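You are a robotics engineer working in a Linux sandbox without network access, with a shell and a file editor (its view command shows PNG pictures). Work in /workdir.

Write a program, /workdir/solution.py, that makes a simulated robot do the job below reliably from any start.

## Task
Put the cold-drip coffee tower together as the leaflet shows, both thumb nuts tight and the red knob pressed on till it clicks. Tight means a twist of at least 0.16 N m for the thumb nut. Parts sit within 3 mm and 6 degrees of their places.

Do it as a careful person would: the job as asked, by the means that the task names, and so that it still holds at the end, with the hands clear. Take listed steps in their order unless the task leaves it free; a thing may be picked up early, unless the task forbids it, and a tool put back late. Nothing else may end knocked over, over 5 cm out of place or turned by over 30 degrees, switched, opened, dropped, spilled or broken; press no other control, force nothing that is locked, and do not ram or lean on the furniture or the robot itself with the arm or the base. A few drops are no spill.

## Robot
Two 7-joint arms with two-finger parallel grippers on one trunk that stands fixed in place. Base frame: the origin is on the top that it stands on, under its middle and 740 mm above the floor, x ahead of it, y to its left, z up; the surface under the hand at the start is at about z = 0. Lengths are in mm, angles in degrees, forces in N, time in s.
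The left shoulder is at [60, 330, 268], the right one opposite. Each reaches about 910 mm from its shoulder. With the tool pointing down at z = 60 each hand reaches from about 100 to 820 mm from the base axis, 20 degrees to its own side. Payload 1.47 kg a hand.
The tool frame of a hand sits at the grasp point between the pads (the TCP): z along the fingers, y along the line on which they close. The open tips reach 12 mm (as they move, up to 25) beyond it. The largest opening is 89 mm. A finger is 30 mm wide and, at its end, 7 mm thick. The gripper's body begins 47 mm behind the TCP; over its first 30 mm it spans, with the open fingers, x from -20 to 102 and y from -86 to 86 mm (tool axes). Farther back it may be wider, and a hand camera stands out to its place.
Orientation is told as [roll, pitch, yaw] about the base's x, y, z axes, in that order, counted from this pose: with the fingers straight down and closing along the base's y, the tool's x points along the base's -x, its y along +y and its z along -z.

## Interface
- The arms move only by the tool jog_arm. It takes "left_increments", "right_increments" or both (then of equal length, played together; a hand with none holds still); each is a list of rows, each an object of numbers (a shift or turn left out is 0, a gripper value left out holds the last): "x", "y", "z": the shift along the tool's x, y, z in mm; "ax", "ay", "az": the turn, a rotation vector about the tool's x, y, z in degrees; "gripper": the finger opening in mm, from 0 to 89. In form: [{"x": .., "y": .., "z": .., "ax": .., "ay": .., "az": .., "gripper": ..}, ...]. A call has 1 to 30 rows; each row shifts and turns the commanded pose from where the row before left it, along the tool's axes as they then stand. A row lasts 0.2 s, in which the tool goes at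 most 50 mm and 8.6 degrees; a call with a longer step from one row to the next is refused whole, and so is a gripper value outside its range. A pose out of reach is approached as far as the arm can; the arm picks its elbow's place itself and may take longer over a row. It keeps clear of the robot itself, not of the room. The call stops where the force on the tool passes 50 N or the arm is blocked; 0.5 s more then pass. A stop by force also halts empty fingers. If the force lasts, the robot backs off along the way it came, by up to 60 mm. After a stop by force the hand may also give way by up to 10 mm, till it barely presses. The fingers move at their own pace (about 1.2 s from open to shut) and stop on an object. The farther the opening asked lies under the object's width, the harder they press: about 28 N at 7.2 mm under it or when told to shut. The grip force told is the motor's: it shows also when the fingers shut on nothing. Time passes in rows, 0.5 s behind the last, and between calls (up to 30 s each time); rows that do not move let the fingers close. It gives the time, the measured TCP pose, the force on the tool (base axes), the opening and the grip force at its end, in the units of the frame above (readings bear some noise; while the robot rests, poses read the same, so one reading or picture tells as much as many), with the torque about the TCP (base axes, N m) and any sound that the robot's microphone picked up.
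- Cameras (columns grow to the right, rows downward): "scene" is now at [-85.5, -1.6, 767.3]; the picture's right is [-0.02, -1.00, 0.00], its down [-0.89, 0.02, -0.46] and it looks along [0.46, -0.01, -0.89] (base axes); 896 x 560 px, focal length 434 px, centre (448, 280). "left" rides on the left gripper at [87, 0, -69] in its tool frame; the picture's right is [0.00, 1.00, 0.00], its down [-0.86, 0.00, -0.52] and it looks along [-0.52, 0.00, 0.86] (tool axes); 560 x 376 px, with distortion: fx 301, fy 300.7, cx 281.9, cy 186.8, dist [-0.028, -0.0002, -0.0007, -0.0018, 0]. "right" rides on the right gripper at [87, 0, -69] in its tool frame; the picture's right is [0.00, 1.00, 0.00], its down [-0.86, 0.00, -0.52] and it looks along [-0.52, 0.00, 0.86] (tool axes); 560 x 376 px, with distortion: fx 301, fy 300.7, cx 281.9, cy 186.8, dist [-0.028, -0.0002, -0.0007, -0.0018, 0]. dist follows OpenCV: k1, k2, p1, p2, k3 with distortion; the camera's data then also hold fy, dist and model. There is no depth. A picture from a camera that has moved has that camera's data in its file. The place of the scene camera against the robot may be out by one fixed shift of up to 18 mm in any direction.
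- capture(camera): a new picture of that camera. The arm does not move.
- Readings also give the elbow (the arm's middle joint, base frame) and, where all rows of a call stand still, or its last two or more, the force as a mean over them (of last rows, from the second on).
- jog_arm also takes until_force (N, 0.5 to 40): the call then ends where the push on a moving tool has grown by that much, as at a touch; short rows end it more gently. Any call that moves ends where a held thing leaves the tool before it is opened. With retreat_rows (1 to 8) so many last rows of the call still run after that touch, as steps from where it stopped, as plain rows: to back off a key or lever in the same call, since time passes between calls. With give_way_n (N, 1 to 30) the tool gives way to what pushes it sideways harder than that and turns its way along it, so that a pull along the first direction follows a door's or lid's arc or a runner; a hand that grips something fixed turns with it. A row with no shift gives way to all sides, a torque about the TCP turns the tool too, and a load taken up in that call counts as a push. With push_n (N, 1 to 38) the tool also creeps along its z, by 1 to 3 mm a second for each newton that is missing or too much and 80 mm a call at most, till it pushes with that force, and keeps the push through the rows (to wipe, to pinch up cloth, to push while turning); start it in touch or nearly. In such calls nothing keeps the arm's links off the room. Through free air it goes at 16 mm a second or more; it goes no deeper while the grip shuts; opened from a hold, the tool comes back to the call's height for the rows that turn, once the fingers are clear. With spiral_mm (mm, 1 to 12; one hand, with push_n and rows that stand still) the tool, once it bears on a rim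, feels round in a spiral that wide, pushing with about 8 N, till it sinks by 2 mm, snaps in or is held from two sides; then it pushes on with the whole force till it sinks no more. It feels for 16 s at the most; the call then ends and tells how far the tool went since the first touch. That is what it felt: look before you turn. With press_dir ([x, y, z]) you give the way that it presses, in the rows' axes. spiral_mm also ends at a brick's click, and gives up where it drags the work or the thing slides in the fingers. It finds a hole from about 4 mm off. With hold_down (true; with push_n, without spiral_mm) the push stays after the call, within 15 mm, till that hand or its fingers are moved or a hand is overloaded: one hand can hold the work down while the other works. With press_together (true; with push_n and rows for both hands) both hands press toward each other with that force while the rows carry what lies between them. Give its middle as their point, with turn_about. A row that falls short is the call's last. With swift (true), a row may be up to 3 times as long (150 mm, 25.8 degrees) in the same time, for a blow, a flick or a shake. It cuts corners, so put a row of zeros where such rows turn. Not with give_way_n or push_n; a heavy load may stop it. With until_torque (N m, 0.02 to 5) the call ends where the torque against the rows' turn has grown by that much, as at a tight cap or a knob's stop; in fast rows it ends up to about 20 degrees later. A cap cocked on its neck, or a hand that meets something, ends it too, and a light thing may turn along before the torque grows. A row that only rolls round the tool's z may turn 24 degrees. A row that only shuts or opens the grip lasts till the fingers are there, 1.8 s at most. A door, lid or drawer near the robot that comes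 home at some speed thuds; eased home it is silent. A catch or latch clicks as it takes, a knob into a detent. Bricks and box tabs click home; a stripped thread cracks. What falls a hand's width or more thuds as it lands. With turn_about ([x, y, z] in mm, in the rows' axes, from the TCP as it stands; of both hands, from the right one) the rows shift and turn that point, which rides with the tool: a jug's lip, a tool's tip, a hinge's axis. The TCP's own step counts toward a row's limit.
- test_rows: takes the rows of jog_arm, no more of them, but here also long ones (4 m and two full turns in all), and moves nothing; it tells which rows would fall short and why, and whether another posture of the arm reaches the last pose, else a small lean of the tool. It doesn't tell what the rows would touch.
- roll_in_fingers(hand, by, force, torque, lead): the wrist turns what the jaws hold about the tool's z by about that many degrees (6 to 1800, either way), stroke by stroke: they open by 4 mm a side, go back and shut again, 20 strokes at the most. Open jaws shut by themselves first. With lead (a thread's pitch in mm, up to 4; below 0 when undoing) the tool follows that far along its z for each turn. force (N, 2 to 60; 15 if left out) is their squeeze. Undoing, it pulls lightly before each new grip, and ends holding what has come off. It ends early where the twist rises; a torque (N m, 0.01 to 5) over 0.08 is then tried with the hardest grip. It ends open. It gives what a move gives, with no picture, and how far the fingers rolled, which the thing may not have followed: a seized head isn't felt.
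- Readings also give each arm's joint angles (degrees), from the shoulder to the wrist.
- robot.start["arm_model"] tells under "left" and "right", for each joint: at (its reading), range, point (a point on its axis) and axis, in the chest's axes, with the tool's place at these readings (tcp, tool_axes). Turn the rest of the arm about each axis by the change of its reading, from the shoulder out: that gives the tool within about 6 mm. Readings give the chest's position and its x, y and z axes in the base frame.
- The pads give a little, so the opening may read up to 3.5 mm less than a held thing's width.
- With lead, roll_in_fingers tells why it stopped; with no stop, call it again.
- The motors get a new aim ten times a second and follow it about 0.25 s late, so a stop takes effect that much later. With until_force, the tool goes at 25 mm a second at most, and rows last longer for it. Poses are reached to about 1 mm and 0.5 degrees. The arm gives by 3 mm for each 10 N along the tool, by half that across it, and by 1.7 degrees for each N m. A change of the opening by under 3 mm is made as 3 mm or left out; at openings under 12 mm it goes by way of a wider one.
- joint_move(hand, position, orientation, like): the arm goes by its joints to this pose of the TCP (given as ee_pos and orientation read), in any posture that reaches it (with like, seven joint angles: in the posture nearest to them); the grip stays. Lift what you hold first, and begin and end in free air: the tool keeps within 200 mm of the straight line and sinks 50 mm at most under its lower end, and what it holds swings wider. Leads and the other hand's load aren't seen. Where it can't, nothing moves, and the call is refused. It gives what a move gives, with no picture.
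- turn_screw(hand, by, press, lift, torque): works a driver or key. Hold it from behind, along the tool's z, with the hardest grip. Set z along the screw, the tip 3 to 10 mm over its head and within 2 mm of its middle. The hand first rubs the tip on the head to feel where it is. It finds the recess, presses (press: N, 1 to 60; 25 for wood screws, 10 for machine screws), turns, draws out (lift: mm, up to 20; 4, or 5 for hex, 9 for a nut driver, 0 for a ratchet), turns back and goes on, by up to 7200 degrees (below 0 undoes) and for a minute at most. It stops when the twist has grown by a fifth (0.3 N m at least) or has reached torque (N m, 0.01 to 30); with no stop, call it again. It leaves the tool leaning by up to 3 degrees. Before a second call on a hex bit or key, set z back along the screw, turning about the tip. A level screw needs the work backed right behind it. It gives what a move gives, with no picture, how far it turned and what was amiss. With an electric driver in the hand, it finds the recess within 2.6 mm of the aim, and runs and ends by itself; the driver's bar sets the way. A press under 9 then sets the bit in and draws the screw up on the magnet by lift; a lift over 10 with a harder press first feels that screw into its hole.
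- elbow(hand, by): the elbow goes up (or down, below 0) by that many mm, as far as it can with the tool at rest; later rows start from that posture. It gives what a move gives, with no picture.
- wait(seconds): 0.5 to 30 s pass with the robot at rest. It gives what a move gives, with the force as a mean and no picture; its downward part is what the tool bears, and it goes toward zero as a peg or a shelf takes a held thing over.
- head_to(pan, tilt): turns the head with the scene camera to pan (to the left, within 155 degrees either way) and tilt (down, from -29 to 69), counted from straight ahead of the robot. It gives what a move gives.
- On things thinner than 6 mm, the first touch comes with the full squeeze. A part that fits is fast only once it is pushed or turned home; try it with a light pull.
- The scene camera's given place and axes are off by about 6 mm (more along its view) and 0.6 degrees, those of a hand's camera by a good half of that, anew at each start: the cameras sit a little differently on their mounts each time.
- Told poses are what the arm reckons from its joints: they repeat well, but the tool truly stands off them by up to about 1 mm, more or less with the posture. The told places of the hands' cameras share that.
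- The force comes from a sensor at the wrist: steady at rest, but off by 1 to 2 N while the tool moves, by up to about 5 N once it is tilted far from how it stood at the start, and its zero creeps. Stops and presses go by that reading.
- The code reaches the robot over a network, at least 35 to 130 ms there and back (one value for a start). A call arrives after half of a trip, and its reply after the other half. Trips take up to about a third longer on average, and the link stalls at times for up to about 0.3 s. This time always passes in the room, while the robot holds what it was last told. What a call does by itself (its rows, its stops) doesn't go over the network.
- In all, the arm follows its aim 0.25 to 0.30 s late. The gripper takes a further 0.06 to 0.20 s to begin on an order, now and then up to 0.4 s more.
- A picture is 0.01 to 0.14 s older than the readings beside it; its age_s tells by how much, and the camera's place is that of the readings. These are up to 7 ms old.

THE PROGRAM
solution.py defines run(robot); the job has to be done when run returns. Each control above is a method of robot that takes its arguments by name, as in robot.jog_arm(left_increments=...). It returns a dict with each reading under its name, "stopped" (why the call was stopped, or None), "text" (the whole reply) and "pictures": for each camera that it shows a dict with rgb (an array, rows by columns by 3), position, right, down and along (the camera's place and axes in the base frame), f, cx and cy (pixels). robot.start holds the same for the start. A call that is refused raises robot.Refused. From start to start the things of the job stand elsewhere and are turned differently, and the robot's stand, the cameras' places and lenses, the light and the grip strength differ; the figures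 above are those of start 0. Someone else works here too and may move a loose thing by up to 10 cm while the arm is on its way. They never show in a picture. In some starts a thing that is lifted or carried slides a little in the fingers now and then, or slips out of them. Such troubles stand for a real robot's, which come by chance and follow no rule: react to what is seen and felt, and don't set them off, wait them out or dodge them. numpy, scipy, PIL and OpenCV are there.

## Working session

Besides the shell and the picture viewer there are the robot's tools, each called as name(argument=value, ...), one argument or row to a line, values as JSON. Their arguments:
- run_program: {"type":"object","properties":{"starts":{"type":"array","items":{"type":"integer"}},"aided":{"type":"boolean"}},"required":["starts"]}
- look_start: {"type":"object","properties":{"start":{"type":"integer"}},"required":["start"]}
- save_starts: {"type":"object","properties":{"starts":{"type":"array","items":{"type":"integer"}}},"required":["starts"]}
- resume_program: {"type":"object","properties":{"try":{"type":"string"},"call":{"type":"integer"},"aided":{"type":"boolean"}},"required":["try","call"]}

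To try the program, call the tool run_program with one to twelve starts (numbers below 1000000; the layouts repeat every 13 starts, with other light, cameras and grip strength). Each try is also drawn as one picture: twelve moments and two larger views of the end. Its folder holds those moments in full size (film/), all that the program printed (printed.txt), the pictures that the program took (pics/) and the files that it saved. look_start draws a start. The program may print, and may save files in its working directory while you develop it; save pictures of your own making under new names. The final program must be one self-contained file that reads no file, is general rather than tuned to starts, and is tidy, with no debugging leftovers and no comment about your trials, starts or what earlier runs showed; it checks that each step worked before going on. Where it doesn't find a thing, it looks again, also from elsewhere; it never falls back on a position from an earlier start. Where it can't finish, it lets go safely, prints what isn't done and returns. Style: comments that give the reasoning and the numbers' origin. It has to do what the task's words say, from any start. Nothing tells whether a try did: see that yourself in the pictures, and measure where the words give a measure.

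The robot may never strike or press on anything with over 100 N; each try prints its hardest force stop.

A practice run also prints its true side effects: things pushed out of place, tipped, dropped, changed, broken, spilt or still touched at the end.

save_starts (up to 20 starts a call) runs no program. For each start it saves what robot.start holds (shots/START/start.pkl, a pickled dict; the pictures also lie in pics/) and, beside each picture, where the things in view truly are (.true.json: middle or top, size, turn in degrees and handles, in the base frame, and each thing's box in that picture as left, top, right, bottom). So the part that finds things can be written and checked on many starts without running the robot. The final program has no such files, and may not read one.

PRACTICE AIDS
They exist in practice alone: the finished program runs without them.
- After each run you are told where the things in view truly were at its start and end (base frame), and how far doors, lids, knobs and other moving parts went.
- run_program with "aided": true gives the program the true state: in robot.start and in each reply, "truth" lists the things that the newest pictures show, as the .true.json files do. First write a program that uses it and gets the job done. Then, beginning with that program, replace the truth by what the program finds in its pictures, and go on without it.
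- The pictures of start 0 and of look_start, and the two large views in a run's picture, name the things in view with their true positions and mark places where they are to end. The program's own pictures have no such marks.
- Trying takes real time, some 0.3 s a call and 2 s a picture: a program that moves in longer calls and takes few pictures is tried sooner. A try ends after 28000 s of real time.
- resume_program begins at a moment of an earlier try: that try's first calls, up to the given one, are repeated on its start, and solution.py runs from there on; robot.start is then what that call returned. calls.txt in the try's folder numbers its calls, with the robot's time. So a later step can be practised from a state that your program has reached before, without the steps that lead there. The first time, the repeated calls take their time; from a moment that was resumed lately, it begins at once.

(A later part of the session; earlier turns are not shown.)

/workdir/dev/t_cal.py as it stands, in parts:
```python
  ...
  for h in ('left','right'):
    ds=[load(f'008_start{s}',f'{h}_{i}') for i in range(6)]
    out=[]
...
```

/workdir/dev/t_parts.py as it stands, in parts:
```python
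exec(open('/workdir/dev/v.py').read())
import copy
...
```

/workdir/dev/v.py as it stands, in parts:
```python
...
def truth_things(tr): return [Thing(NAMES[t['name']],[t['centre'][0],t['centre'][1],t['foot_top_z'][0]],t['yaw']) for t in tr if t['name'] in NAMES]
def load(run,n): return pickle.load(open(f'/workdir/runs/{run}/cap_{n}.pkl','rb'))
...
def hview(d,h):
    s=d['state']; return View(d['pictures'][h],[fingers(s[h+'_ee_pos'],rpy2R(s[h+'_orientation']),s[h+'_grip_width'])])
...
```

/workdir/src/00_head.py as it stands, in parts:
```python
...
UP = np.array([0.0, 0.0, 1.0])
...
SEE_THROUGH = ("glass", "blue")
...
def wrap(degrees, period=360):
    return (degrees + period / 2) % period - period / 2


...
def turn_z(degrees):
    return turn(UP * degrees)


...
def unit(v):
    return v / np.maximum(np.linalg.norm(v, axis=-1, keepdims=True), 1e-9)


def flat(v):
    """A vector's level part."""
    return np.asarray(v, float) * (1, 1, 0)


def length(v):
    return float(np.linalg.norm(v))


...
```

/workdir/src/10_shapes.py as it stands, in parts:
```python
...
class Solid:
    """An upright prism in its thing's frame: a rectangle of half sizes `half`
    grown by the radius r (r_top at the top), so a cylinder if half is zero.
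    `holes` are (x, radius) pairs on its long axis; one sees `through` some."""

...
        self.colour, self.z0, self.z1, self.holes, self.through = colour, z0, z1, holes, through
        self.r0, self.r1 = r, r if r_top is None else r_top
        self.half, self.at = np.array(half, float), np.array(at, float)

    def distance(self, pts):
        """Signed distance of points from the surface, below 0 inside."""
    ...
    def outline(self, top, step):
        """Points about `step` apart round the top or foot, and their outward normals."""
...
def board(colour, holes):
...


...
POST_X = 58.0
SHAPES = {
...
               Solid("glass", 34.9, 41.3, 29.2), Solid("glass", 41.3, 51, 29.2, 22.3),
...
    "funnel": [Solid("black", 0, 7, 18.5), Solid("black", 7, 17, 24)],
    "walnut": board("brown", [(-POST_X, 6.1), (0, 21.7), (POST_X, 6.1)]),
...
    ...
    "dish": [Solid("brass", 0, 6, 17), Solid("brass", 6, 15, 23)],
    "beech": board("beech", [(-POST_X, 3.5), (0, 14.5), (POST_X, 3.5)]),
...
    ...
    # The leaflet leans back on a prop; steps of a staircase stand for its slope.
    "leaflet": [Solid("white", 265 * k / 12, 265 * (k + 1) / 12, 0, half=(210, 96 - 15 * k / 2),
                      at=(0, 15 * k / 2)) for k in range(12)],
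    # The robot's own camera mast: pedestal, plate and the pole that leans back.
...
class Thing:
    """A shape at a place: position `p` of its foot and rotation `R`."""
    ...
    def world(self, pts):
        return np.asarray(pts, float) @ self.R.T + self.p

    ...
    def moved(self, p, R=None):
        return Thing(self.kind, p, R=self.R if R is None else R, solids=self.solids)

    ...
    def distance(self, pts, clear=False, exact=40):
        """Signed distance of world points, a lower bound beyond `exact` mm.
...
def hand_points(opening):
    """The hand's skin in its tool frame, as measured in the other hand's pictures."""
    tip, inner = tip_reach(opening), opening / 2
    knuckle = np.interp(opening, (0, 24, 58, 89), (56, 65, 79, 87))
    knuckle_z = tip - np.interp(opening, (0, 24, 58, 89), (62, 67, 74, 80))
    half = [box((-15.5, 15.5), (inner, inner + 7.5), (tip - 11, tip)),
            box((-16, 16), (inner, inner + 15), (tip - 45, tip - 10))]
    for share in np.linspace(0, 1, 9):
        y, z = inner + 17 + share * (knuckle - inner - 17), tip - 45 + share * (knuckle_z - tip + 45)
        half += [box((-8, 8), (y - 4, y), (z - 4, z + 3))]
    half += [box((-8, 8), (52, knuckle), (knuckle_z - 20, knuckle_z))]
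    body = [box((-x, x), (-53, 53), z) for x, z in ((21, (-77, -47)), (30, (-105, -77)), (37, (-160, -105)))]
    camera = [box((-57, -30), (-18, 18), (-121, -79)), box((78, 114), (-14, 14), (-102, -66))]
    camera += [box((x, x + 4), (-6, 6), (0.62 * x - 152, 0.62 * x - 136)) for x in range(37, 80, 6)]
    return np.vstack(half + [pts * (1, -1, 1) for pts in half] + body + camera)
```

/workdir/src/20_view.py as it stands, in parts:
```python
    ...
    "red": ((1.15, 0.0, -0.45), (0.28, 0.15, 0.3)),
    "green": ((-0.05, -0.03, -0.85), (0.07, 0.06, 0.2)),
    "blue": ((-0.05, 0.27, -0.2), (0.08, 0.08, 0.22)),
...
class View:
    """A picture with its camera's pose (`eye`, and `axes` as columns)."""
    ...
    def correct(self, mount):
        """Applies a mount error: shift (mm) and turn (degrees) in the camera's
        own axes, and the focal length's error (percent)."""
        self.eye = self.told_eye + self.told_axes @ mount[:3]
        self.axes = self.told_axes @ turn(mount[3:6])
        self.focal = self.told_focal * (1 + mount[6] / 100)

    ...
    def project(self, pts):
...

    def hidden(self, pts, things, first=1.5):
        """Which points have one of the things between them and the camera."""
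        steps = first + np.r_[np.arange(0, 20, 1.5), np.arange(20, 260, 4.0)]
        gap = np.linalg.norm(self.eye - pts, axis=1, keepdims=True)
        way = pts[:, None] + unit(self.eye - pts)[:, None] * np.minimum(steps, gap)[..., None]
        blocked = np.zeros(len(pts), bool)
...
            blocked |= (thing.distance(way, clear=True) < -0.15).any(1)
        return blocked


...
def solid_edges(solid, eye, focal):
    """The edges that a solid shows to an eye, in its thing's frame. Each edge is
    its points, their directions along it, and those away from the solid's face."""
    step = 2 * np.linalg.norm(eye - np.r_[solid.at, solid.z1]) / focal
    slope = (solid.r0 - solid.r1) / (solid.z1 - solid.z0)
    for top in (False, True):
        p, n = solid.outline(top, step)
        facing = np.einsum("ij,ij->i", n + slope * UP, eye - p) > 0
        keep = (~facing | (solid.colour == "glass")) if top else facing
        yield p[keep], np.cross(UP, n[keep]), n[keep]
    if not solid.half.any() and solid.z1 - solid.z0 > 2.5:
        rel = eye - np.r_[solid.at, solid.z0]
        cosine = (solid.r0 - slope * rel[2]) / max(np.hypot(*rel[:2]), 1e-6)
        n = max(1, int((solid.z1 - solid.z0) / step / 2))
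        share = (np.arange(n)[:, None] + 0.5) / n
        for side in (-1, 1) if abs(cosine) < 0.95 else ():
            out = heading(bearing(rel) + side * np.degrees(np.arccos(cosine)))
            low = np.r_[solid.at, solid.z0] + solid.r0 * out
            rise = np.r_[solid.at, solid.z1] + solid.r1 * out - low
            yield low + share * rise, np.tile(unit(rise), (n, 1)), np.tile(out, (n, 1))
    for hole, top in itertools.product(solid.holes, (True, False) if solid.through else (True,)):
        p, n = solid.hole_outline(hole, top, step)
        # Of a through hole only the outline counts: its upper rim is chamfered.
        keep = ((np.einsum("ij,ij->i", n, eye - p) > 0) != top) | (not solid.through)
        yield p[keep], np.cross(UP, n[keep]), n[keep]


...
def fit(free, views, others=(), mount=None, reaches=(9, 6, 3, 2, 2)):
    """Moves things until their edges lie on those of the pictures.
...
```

View /workdir/tmp/walnut.png

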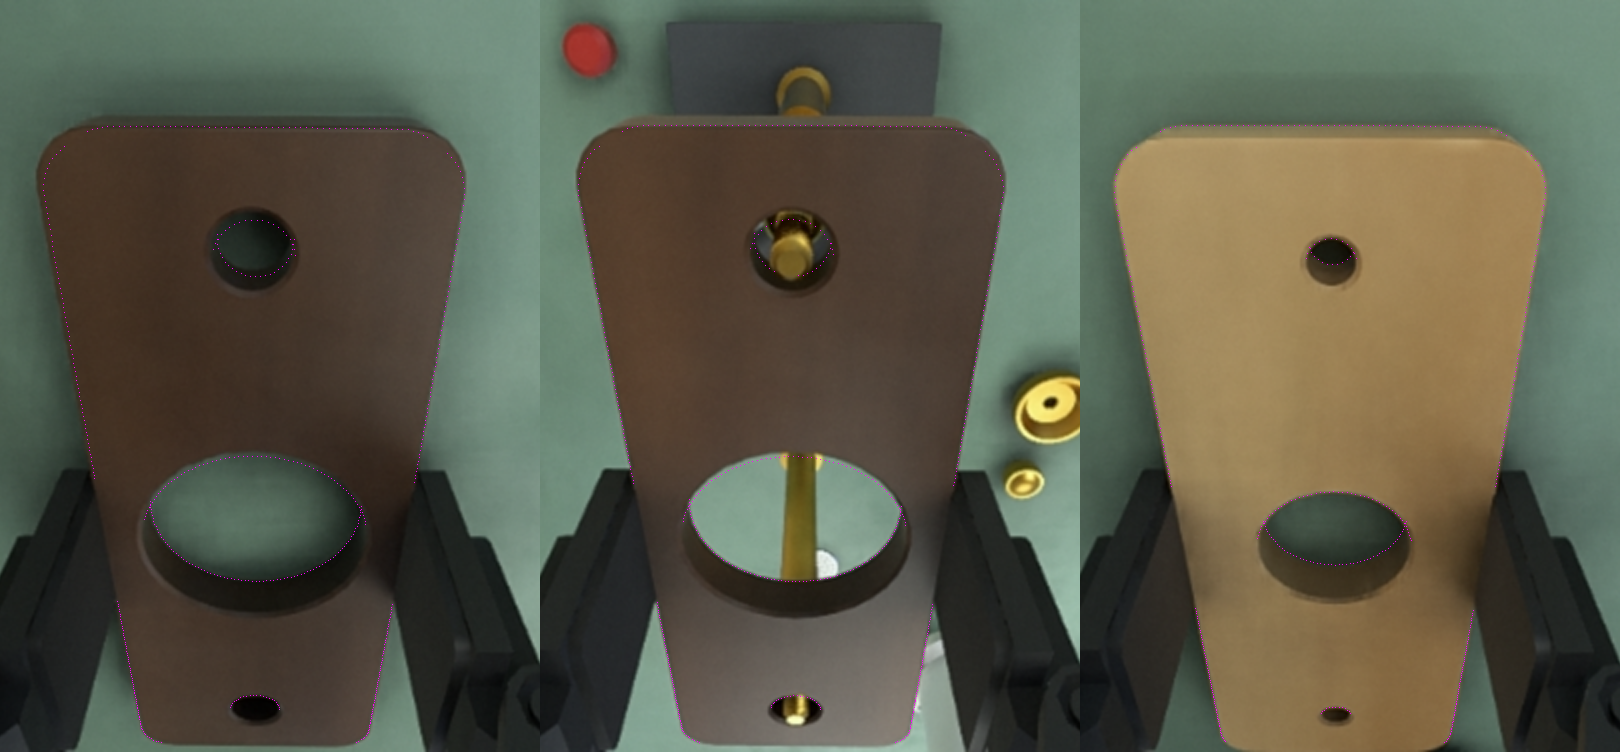

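```bash
cd /workdir; python3 - <<'E'
s=open('src/20_view.py').read()
s=s.replace('''        facing = np.einsum("ij,ij->i", n + slope * UP, eye - p) > 0
        keep = (~facing | (solid.colour == "glass")) if top else facing
''','''        facing = np.einsum("ij,ij->i", unit(n + slope * UP), unit(eye - p))
        # A face seen at a grazing angle mirrors the room, and its two edges get mixed up.
        keep = ((facing < 0) | (solid.colour in SEE_THROUGH)) if top else facing > 0.2
''')
s=s.replace('"green": ((-0.05, -0.03, -0.85), (0.07, 0.06, 0.2))','"green": ((-0.12, 0.0, -0.4), (0.03, 0.04, 0.2))')
s=s.replace('''    def hidden(self, pts''','''    def uncovered(self, things):
        """A picture that is 0 where these things or the robot's own show, else 1."""
        mask = np.ones(self.size[::-1], np.uint8)
        for thing in things + self.near:
            for solid in thing.solids:
                pts = thing.world(np.vstack([solid.outline(top, 12)[0] for top in (False, True)]))
                pts = pts[(pts - self.eye) @ self.axes[:, 2] > 15]
                if len(pts) > 2:
                    cv2.fillConvexPoly(mask, cv2.convexHull(self.project(pts).round().astype(np.int32)), 0)
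        return cv2.erode(mask, np.ones((3, 3))).astype(np.float32)

    def hidden(self, pts''')
open('src/20_view.py','w').write(s)
s=open('src/10_shapes.py').read()
s=s.replace('''    return [Solid(colour, 0, 10, 8, half=(67, 21), holes=holes, through=True)]''','''    """A shelf: 10 mm thick, but its outline is that of the 9.3 mm under the chamfer."""
    return [Solid(colour, 0, 9.3, 8, half=(67, 21), holes=holes, through=True)]''').replace('(0, 21.7)','(0, 21.9)').replace('(-POST_X, 3.5), (0, 14.5), (POST_X, 3.5)','(-POST_X, 3.6), (0, 14.8), (POST_X, 3.6)')
s=s.replace('''[Solid("white", 265 * k / 12, 265 * (k + 1) / 12, 0, half=(210, 96 - 15 * k / 2),
                      at=(0, 15 * k / 2)) for k in range(12)]''','''[Solid("white", 22 * k, 22 * k + 22, 1, half=(209, 95 - 8 * k), at=(0, 8 * k)) for k in range(12)]''')
open('src/10_shapes.py','w').write(s)
E
cat > src/30_search.py <<'E'


# ---------------------------------------------------------------- search

# What to look for from above: the number of a thing's most telling solid, and
# the level at which to cut it.
FACES = {"base": (0, 20), "carafe": (1, 31), "funnel": (1, 12), "walnut": (0, 7), "cylinder": (1, 35),
         "filter": (0, 1), "dish": (1, 12), "beech": (0, 7), "nut": (1, 12), "tank": (1, 48),
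         "lid": (1, 12), "knob": (1, 7), "holder": (0, 20)}
CELL = 2.5  # mm; about a pixel of the scene camera


class Map:
    """Pictures laid over each other on the table, within `reach` mm of a middle."""

    def __init__(self, views, middle=(400, 0), reach=(560, 720)):
        self.views = views
        ticks = [np.arange(m - r, m + r, CELL) for m, r in zip(middle, np.broadcast_to(reach, 2))]
        self.grid = np.stack(np.meshgrid(*ticks, [0.0], indexing="ij"), -1)[:, :, 0]
        self.pixels = {}

    def evidence(self, colour, z, masks):
        """For each cell of the level z: 1 if it has that colour, -1 if one sees the
        table through it, 0 if it is hidden. One view's say is enough for 0.8."""
        if z not in self.pixels:
            coarse = self.grid[::4, ::4] + z * UP
            size = (4 * coarse.shape[1], 4 * coarse.shape[0])
            self.pixels[z] = [cv2.resize(view.project(coarse + (1.5 * CELL, 1.5 * CELL, 0)).astype(np.float32), size)
                              [:self.grid.shape[0], :self.grid.shape[1]] for view in self.views]
        votes = np.zeros(self.grid.shape[:2] + (2,), np.float32)
        for view, px, mask in zip(self.views, self.pixels[z], masks):
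            odds = np.dstack([view.odds[colour] * mask, (view.odds["table"] + view.odds["green"]) * mask])
            votes += cv2.remap(odds, px, None, cv2.INTER_LINEAR)
        return (votes[..., 0] - votes[..., 1]) / (votes.sum(2) + 0.25)

    @staticmethod
    def pattern(solid, yaw):
        """Weights that add up to 1/2 inside a solid's outline and to -1/2 in a band round it."""
        n = int((length(np.abs(solid.at) + solid.half) + solid.r0 + 14) / CELL)
        ticks = CELL * np.arange(-n, n + 1)
        pts = np.stack(np.meshgrid(ticks, ticks, [0.0], indexing="ij"), -1)[:, :, 0] @ turn_z(yaw)
        gap = solid.distance(pts)
        inside, band = np.clip(0.5 - gap / CELL, 0, 1), np.clip(np.minimum(gap - 1.5, 12 - gap) / CELL, 0, 1)
        return (inside / inside.sum() - band / band.sum()).astype(np.float32) / 2

    def cuts(self, kind):
        """The colour, level and outline of each cut that shows a thing."""
        if kind == "leaflet":
            # Strips of its printed face, low and high, which also tell which way it leans.
            return [("white", z, Solid("white", -99, 99, 1, half=(209, 14), at=(0, 0.73 * z - 82))) for z in (0, 120, 225)]
        number, z = FACES[kind]
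        s = SHAPES[kind][number]
        holes = [(x, r - 2) for x, r in s.holes if r > 12 and (s.through or kind == "cylinder")]
        return [("glass" if kind == "carafe" else s.colour, z, Solid(s.colour, -99, 99, s.r0, half=s.half, holes=holes))]

    def best(self, kind, known, shunned=()):
        """The likeliest place for a thing among the known ones, and its score from 0 to 1."""
        thing = Thing(kind, (0, 0, 0))
        masks = [view.uncovered(known) for view in self.views]
        layers = [(self.evidence(colour, z, masks), solid) for colour, z, solid in self.cuts(kind)]
        free = np.ones(self.grid.shape[:2], np.float32)
        for other in known:
            # Parts may stand on a shelf, but not in anything else.
            if other.height > 10 or not thing.is_round:
                free[other.distance(self.grid + (other.p[2] + 3) * UP) < 5] = 0
        for place in shunned:
            free[np.linalg.norm(self.grid - flat(place), axis=2) < 20] = 0

        def at_yaw(yaw):
            score = free * np.mean([cv2.filter2D(layer, -1, self.pattern(solid, yaw), borderType=cv2.BORDER_CONSTANT)
                                    for layer, solid in layers], axis=0)
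            return float(score.max()), yaw, np.unravel_index(score.argmax(), score.shape)

        found = at_yaw(0.0)
        if not thing.is_round:
            found = max(map(at_yaw, np.arange(0, 360 if kind == "leaflet" else 180, 8.0)))
            found = max(map(at_yaw, found[1] + np.arange(-4, 4.1, 2)))
        return found[0], Thing(kind, self.grid[found[2]], found[1])
E
cat > dev/t_search.py <<'E'
exec(open('/workdir/dev/v.py').read())
for s in map(int,sys.argv[1:]):
    run=f'008_start{s}'; sc=load(run,'park'); scene=View(sc['pictures']['scene']); tr=[]
    ds={h:[load(run,f'{h}_{i}') for i in ('park',0,1,2,3,4,5,'mast')] for h in ('left','right')}
    for d in [sc]+ds['left']+ds['right']:
        for t in d['truth']:
            if not any(t['name']==u['name'] and length(np.subtract(t['centre'],u['centre']))<15 for u in tr): tr.append(t)
    T=truth_things(tr); fixed=[Thing('mast',(0,0,0)),Thing('column',(60,330,0)),Thing('column',(60,-330,0))]
    def err(t):
        c=[u for u in T if u.kind==t.kind]
        if not c: return '?'
        u=min(c,key=lambda u:length(u.p-t.p)); return '%.0f'%length(flat(u.p-t.p))+('' if t.is_round else '/%.0f'%wrap(u.yaw-t.yaw,360 if t.kind=='leaflet' else 180))
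    t0=time.time(); m=Map([scene]); out=[]
    for k in ('base','leaflet'):
        q,t=m.best(k,fixed); out.append('%s %.2f %s'%(k,q,err(t)))
    b=[t for t in T if t.kind=='base'][0].moved([t for t in T if t.kind=='base'][0].p); views=[]
    for h in ds:
        vs=[hview(d,h) for d in ds[h]]; mt=np.zeros(7); fit([(b,[10,10,.5,.2,.2,3])],vs[1:7],mount=mt,reaches=(16,12,8,5,3,2))
        for v in vs: v.correct(mt)
        views+=vs
    mt=np.zeros(7); q=fit([(b,[0]*6)],[scene],mount=mt,reaches=(16,12,8,5,3,2)); out.append('scenecal %.2f %s'%(q[0],mt))
    print(s,', '.join(out),'%.0fs'%(time.time()-t0)); t0=time.time()
    m=Map([scene]+views); known=fixed+[b]; out=[]
    for k in ('leaflet','tank','walnut','beech','holder','lid','dish','funnel','cylinder','carafe','filter','nut','nut','knob'):
        q,t=m.best(k,known); known.append(t); q2,t2=m.best(k,known) if t.is_round else (0,0); out.append('%s %.2f(%.2f) %s'%(k[:4],q,q2,err(t)))
    print('   ',', '.join(out),'%.0fs'%(time.time()-t0))
E
python3 dev/t_search.py 13 16 17 & python3 dev/t_search.py 18 20 23; wait
```

```text
18 base 0.55 12/0, leaflet 0.24 643/-84, scenecal 0.87 [-1.67 -0.43 -0.92  0.13 -0.29  0.11 -0.04] 7s
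    leaf 0.22(0.00) 609/-84, tank 0.47(0.38) 15, waln 0.93(0.00) 2/0, beec 0.93(0.00) 3/0, hold 0.60(0.00) 1/0, lid 0.90(0.47) 2, dish 0.89(0.57) 1, funn 0.91(0.39) 2, cyli 0.65(0.16) 1, cara 0.44(0.30) 10, filt 0.90(0.42) 0, nut 0.90(0.90) 1, nut 0.90(0.67) 2, knob 0.87(0.32) 2 17s
20 base 0.49 23/0, leaflet 0.18 138/-179, scenecal 0.89 [-1.1   5.83  0.33 -1.29  0.09 -0.4   0.01] 8s
    leaf 0.17(0.00) 753/-7, tank 0.46(0.30) 11, waln 0.94(0.00) 1/0, beec 0.87(0.00) 3/0, hold 0.60(0.00) 3/-1, lid 0.94(0.51) 0, dish 0.83(0.49) 0, funn 0.84(0.37) 2, cyli 0.85(0.15) 2, cara 0.57(0.28) 9, filt 0.91(0.40) 2, nut 0.92(0.91) 1, nut 0.91(0.63) 0, knob 0.85(0.29) 2 18s
23 base 0.54 17/0, leaflet 0.20 630/-85, scenecal 0.87 [ 3.09  1.37 -1.53 -0.73  0.72 -0.03 -0.07] 8s
    leaf 0.19(0.00) 755/3, tank 0.52(0.36) 10, waln 0.94(0.00) 0/0, beec 0.79(0.00) 2/0, hold 0.51(0.00) 8/2, lid 0.91(0.47) 1, dish 0.86(0.55) 1, funn 0.90(0.34) 0, cyli 0.87(0.17) 1, cara 0.51(0.28) 8, filt 0.44(0.39) 654, nut 0.91(0.79) 2, nut 0.79(0.68) 1, knob 0.93(0.30) 2 16s
13 base 0.53 9/1, leaflet 0.20 153/-178, scenecal 0.87 [-2.91  2.58 -1.28 -0.66 -0.37 -0.33 -0.06] 7s
    leaf 0.20(0.00) 914/-8, tank 0.38(0.30) 18, waln 0.91(0.00) 2/-1, beec 0.90(0.00) 2/0, hold 0.52(0.00) 8/1, lid 0.93(0.51) 2, dish 0.90(0.56) 1, funn 0.90(0.37) 2, cyli 0.89(0.18) 0, cara 0.45(0.29) 8, filt 0.91(0.46) 3, nut 0.85(0.76) 2, nut 0.76(0.61) 3, knob 0.92(0.28) 3 17s
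16 base 0.49 15/1, leaflet 0.13 175/-179, scenecal 0.89 [-2.26 -0.13 -1.55  0.06 -0.56 -0.1  -0.07] 8s
    leaf 0.14(0.00) 162/179, tank 0.50(0.41) 22, waln 0.93(0.00) 1/-1, beec 0.90(0.00) 1/-1, hold 0.39(0.00) 338/-25, lid 0.84(0.53) 2, dish 0.62(0.49) 6, funn 0.79(0.45) 0, cyli 0.74(0.19) 3, cara 0.27(0.26) 214, filt 0.89(0.44) 3, nut 0.87(0.85) 1, nut 0.85(0.64) 1, knob 0.84(0.28) 3 18s
17 base 0.48 14/0, leaflet 0.33 160/-180, scenecal 0.83 [ 2.31  0.63  1.77 -0.1   0.83  0.2   0.08] 7s
    leaf 0.25(0.00) 161/-180, tank 0.47(0.37) 11, waln 0.94(0.00) 0/0, beec 0.78(0.00) 1/1, hold 0.54(0.00) 9/-2, lid 0.91(0.52) 1, dish 0.78(0.38) 2, funn 0.39(0.41) 533, cyli 0.89(0.17) 1, cara 0.57(0.30) 12, filt 0.92(0.40) 2, nut 0.91(0.67) 0, nut 0.67(0.30) 247, knob 0.34(0.28) 470 17s
```

```bash
cd /workdir && ls && wc -l src/*.py dev/*.py && cat build.sh && cat src/00_head.py src/10_shapes.py
```

```text
__pycache__
build.sh
dev
pics
runs
shots
solution.py
src
start0
tmp
   68 src/00_head.py
  181 src/10_shapes.py
  261 src/20_view.py
   78 src/30_search.py
  181 src/40_arm.py
  369 src/50_job.py
   89 dev/base.py
   25 dev/colstat.py
   43 dev/hook.py
   18 dev/maps.py
   16 dev/t_cal.py
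   30 dev/t_dims.py
   41 dev/t_parts.py
   26 dev/t_plan.py
   26 dev/t_search.py
   68 dev/v.py
   26 dev/viz.py
   13 dev/wire.py
 1559 total
#!/bin/sh
# sh build.sh [dev]
cd /workdir
if [ "$1" = dev ]; then cat src/*.py dev/hook.py > solution.py; else cat src/*.py | python3 dev/strip.py > solution.py; fi
python3 -m py_compile solution.py
"""Assembles the cold-drip coffee tower."""

import collections
import functools
import itertools

import cv2
import numpy as np
from scipy.spatial import ConvexHull
from scipy.spatial.transform import Rotation

UP = np.array([0.0, 0.0, 1.0])
DOWN = np.diag([-1.0, 1.0, -1.0])  # the tool's axes at roll = pitch = yaw = 0
SEE_THROUGH = ("glass", "blue")


def heading(degrees):
    a = np.radians(degrees)
    return np.stack([np.cos(a), np.sin(a), np.zeros_like(a)], -1)


def bearing(v):
    return float(np.degrees(np.arctan2(v[1], v[0])))


def wrap(degrees, period=360):
    return (degrees + period / 2) % period - period / 2


def turn(vector):
    """The rotation matrix of a rotation vector in degrees."""
    return cv2.Rodrigues(np.radians(np.asarray(vector, float)))[0]


def turn_z(degrees):
    return turn(UP * degrees)


def turn_vector(R):
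    return Rotation.from_matrix(R).as_rotvec(degrees=True)


def unit(v):
    return v / np.maximum(np.linalg.norm(v, axis=-1, keepdims=True), 1e-9)


def flat(v):
    """A vector's level part."""
    return np.asarray(v, float) * (1, 1, 0)


def length(v):
    return float(np.linalg.norm(v))


def tool_axes(camera, tilt=0.0):
    """The tool's axes with the fingers down and the camera on the side of that
    bearing; `tilt` swings the fingertips toward the camera's side."""
    return turn_z(camera + 180) @ DOWN @ turn((0, tilt, 0))


def camera_side(R):
    """The bearing of the hand's camera; the closing line gives it at any tilt."""
    return bearing(R[:, 1]) + 90


class Trouble(Exception):
    """Something did not go as planned."""


# ---------------------------------------------------------------- shapes

class Solid:
    """An upright prism in its thing's frame: a rectangle of half sizes `half`
    grown by the radius r (r_top at the top), so a cylinder if half is zero.
    `holes` are (x, radius) pairs on its long axis; one sees `through` some."""

    def __init__(self, colour, z0, z1, r, r_top=None, half=(0, 0), at=(0, 0), holes=(), through=False):
        self.colour, self.z0, self.z1, self.holes, self.through = colour, z0, z1, holes, through
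        self.r0, self.r1 = r, r if r_top is None else r_top
        self.half, self.at = np.array(half, float), np.array(at, float)

    def distance(self, pts):
        """Signed distance of points from the surface, below 0 inside."""
        xy = pts[..., :2] - self.at
        z = pts[..., 2]
        q = np.abs(xy) - self.half
        side = np.linalg.norm(np.maximum(q, 0), axis=-1) + np.minimum(q.max(-1), 0)
        side = side - np.interp(z, (self.z0, self.z1), (self.r0, self.r1))
        for x, r in self.holes:
            side = np.maximum(side, r - np.hypot(xy[..., 0] - x, xy[..., 1]))
        lid = np.maximum(self.z0 - z, z - self.z1)
        outside = np.hypot(np.maximum(side, 0), np.maximum(lid, 0))
        return outside + np.minimum(np.maximum(side, lid), 0)

    def outline(self, top, step):
        """Points about `step` apart round the top or foot, and their outward normals."""
        r, z = (self.r1, self.z1) if top else (self.r0, self.z0)
        n = max(2, int(r * np.pi / 2 / step + 0.5))
        signs = np.array([(1, 1), (-1, 1), (-1, -1), (1, -1), (1, 1)]) * self.half
        pts, normals = [], []
        for k in range(4):
            arc = heading(90 * (k + (np.arange(n) + 0.5) / n))
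            m = int(np.linalg.norm(signs[k + 1] - signs[k]) / step)
            along = (np.arange(m)[:, None] + 0.5) / max(m, 1)
            side = np.tile(heading(90 * (k + 1)), (m, 1))
            core = np.vstack([np.tile(signs[k], (n, 1)), signs[k] + along * (signs[k + 1] - signs[k])])
            normals.append(np.vstack([arc, side]))
            pts.append(np.c_[core + self.at, np.full(n + m, z)] + r * normals[-1])
        return np.vstack(pts), np.vstack(normals)

    def hole_outline(self, hole, top, step):
        """Points round a hole's upper or lower rim, and their normals into the hole."""
        x, r = hole
        n = max(16, int(2 * np.pi * r / step))
        out = heading(360 * np.arange(n) / n)
        return np.r_[self.at + (x, 0), self.z1 if top else self.z0] + r * out, -out


def post(x):
    return [Solid("brass", 22.4, 24, 11.2, at=(x, 0)), Solid("brass", 24, 118.3, 7.75, at=(x, 0)),
            Solid("brass", 118.3, 195.5, 5.35, at=(x, 0)), Solid("brass", 195.5, 216.3, 2.93, at=(x, 0))]


def board(colour, holes):
    """A shelf: 10 mm thick, but its outline is that of the 9.3 mm under the chamfer."""
    return [Solid(colour, 0, 9.3, 8, half=(67, 21), holes=holes, through=True)]


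# The kit's sizes, measured in close views from the hand cameras. Every thing's
# frame has its origin under the middle of its foot, x along its length.
POST_X = 58.0
SHAPES = {
    "base": [Solid("black", 0, 22.4, 1, half=(84, 54), holes=[(0, 30)])] + post(-POST_X) + post(POST_X),
    "carafe": [Solid("glass", 0, 28.4, 29), Solid("green", 28.4, 34.9, 29.2, holes=[(0, 28.5)]),
               Solid("glass", 34.9, 41.3, 29.2), Solid("glass", 41.3, 51, 29.2, 22.3),
               Solid("glass", 51, 62, 22.5, holes=[(0, 19.7)])],
    "funnel": [Solid("black", 0, 7, 18.5), Solid("black", 7, 17, 24)],
    "walnut": board("brown", [(-POST_X, 6.1), (0, 21.9), (POST_X, 6.1)]),
    "cylinder": [Solid("glass", 0, 29.5, 21), Solid("red", 29.5, 39.7, 26, holes=[(0, 21)]),
                 Solid("glass", 39.7, 58, 21.2, holes=[(0, 18.8)])],
    "filter": [Solid("white", 0, 2, 17), Solid("white", 2, 72, 3)],
    "dish": [Solid("brass", 0, 6, 17), Solid("brass", 6, 15, 23)],
    "beech": board("beech", [(-POST_X, 3.6), (0, 14.8), (POST_X, 3.6)]),
    "nut": [Solid("brass", 0, 5, 7.5), Solid("brass", 5, 15, 11.7), Solid("brass", 15, 18, 8.5, 4)],
    "tank": [Solid("blue", 0, 20, 14), Solid("blue", 20, 78, 28, holes=[(0, 25.5)])],
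    "valve": [Solid("brass", 0, 8, 3), Solid("brass", 8, 30, 7), Solid("brass", 30, 34, 12),
              Solid("brass", 34, 98, 4), Solid("brass", 98, 108, 2.5)],
    "lid": [Solid("brown", 0, 7, 24), Solid("brown", 7, 15, 28, holes=[(0, 4.6)])],
    "knob": [Solid("red", 0, 3, 8, 10), Solid("red", 3, 13, 10), Solid("red", 13, 16, 10, 8)],
    "holder": [Solid("beech", 0, 32, 2, half=(60, 28), holes=[(-25, 15)])],
    # The leaflet leans back on a prop; steps of a staircase stand for its slope.
    "leaflet": [Solid("white", 22 * k, 22 * k + 22, 1, half=(209, 95 - 8 * k), at=(0, 8 * k)) for k in range(12)],
    # The robot's own camera mast: pedestal, plate and the pole that leans back.
    "mast": [Solid("black", 0, 50, 51), Solid("black", 50, 84, 38),
             Solid("black", 84, 101, 4, half=(85, 21), at=(-22, 0))]
            + [Solid("black", z, z + 100, 16, half=(16, 0), at=(16 - 0.13 * z, 0)) for z in range(101, 601, 100)],
    # The flange and column under one of its shoulders.
    "column": [Solid("white", 0, 15, 64), Solid("white", 15, 200, 48), Solid("white", 200, 330, 70)],
}


class Thing:
    """A shape at a place: position `p` of its foot and rotation `R`."""

    def __init__(self, kind, p, yaw=0.0, R=None, solids=None):
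        self.kind, self.p = kind, np.array(p, float)
        self.R = turn_z(yaw) if R is None else R
        self.solids = solids or SHAPES[kind]
        self.height = max(s.z1 for s in self.solids)
        self.is_round = not any(s.half.any() for s in self.solids)
        self.radius = max(np.linalg.norm(np.abs(s.at) + s.half) + max(s.r0, s.r1) for s in self.solids)

    @property
    def yaw(self):
        return bearing(self.R[:, 0])

    def world(self, pts):
        return np.asarray(pts, float) @ self.R.T + self.p

    def local(self, pts):
        return (np.asarray(pts, float) - self.p) @ self.R

    def moved(self, p, R=None):
        return Thing(self.kind, p, R=self.R if R is None else R, solids=self.solids)

    def seen_from(self, p, R):
        """The thing in the frame of a tool at that pose."""
        return self.moved((self.p - p) @ R, R.T @ self.R)

    def carried_by(self, p, R):
        """The reverse: a thing given in a tool's frame, with the tool at that pose."""
        return self.moved(p + R @ self.p, R @ self.R)

    def distance(self, pts, clear=False, exact=40):
        """Signed distance of world points, a lower bound beyond `exact` mm.
        With `clear`, glass counts as air."""
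        local = self.local(pts)
        rough = np.maximum(np.hypot(local[..., 0], local[..., 1]) - self.radius, local[..., 2] - self.height)
        near = rough < exact
        if near.any():
            found = [s.distance(local[near]) for s in self.solids if not (clear and s.colour in SEE_THROUGH)]
            rough[near] = np.min(found, axis=0) if found else exact
        return rough

    def rims(self):
        """World points round the top and foot of each of its solids."""
        return self.world(np.vstack([s.outline(top, 6)[0] for s in self.solids for top in (False, True)]))


def tip_reach(opening):
    """How far the fingertips stand beyond the TCP (found by touching the table)."""
    return float(np.interp(opening, (0, 15, 30, 45, 60, 75, 89), (24.4, 25.3, 25.0, 23.8, 21.1, 17.5, 12.6)))


def fingers(p, R, opening):
    """The two fingers of a hand at that pose, as a thing that hides others."""
    tip = tip_reach(opening)
    solids = []
    for side in (-1, 1):
        solids += [Solid("black", tip - 12, tip, 0.5, half=(15.5, 3.5), at=(0, side * (opening / 2 + 3.5))),
                   Solid("black", tip - 42, tip - 10, 0.5, half=(15.5, 7.5), at=(0, side * (opening / 2 + 7.5))),
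                   Solid("black", -70, tip - 38, 0.5, half=(15.5, 18), at=(0, side * (opening / 2 + 20)))]
    return Thing("fingers", p, R=R, solids=solids)


def box(x, y, z):
    """Points 5 mm apart over the faces of a box, given as three (from, to) pairs."""
    ticks = [np.linspace(a, b, int(abs(b - a) / 5) + 2) for a, b in (x, y, z)]
    pts = np.stack(np.meshgrid(*ticks), -1).reshape(-1, 3)
    return pts[((pts == pts.min(0)) | (pts == pts.max(0))).any(1)]


@functools.lru_cache(maxsize=None)
def hand_points(opening):
    """The hand's skin in its tool frame, as measured in the other hand's pictures."""
    tip, inner = tip_reach(opening), opening / 2
    knuckle = np.interp(opening, (0, 24, 58, 89), (56, 65, 79, 87))
    knuckle_z = tip - np.interp(opening, (0, 24, 58, 89), (62, 67, 74, 80))
    half = [box((-15.5, 15.5), (inner, inner + 7.5), (tip - 11, tip)),
            box((-16, 16), (inner, inner + 15), (tip - 45, tip - 10))]
    for share in np.linspace(0, 1, 9):
        y, z = inner + 17 + share * (knuckle - inner - 17), tip - 45 + share * (knuckle_z - tip + 45)
        half += [box((-8, 8), (y - 4, y), (z - 4, z + 3))]
    half += [box((-8, 8), (52, knuckle), (knuckle_z - 20, knuckle_z))]
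    body = [box((-x, x), (-53, 53), z) for x, z in ((21, (-77, -47)), (30, (-105, -77)), (37, (-160, -105)))]
    camera = [box((-57, -30), (-18, 18), (-121, -79)), box((78, 114), (-14, 14), (-102, -66))]
    camera += [box((x, x + 4), (-6, 6), (0.62 * x - 152, 0.62 * x - 136)) for x in range(37, 80, 6)]
    return np.vstack(half + [pts * (1, -1, 1) for pts in half] + body + camera)
```

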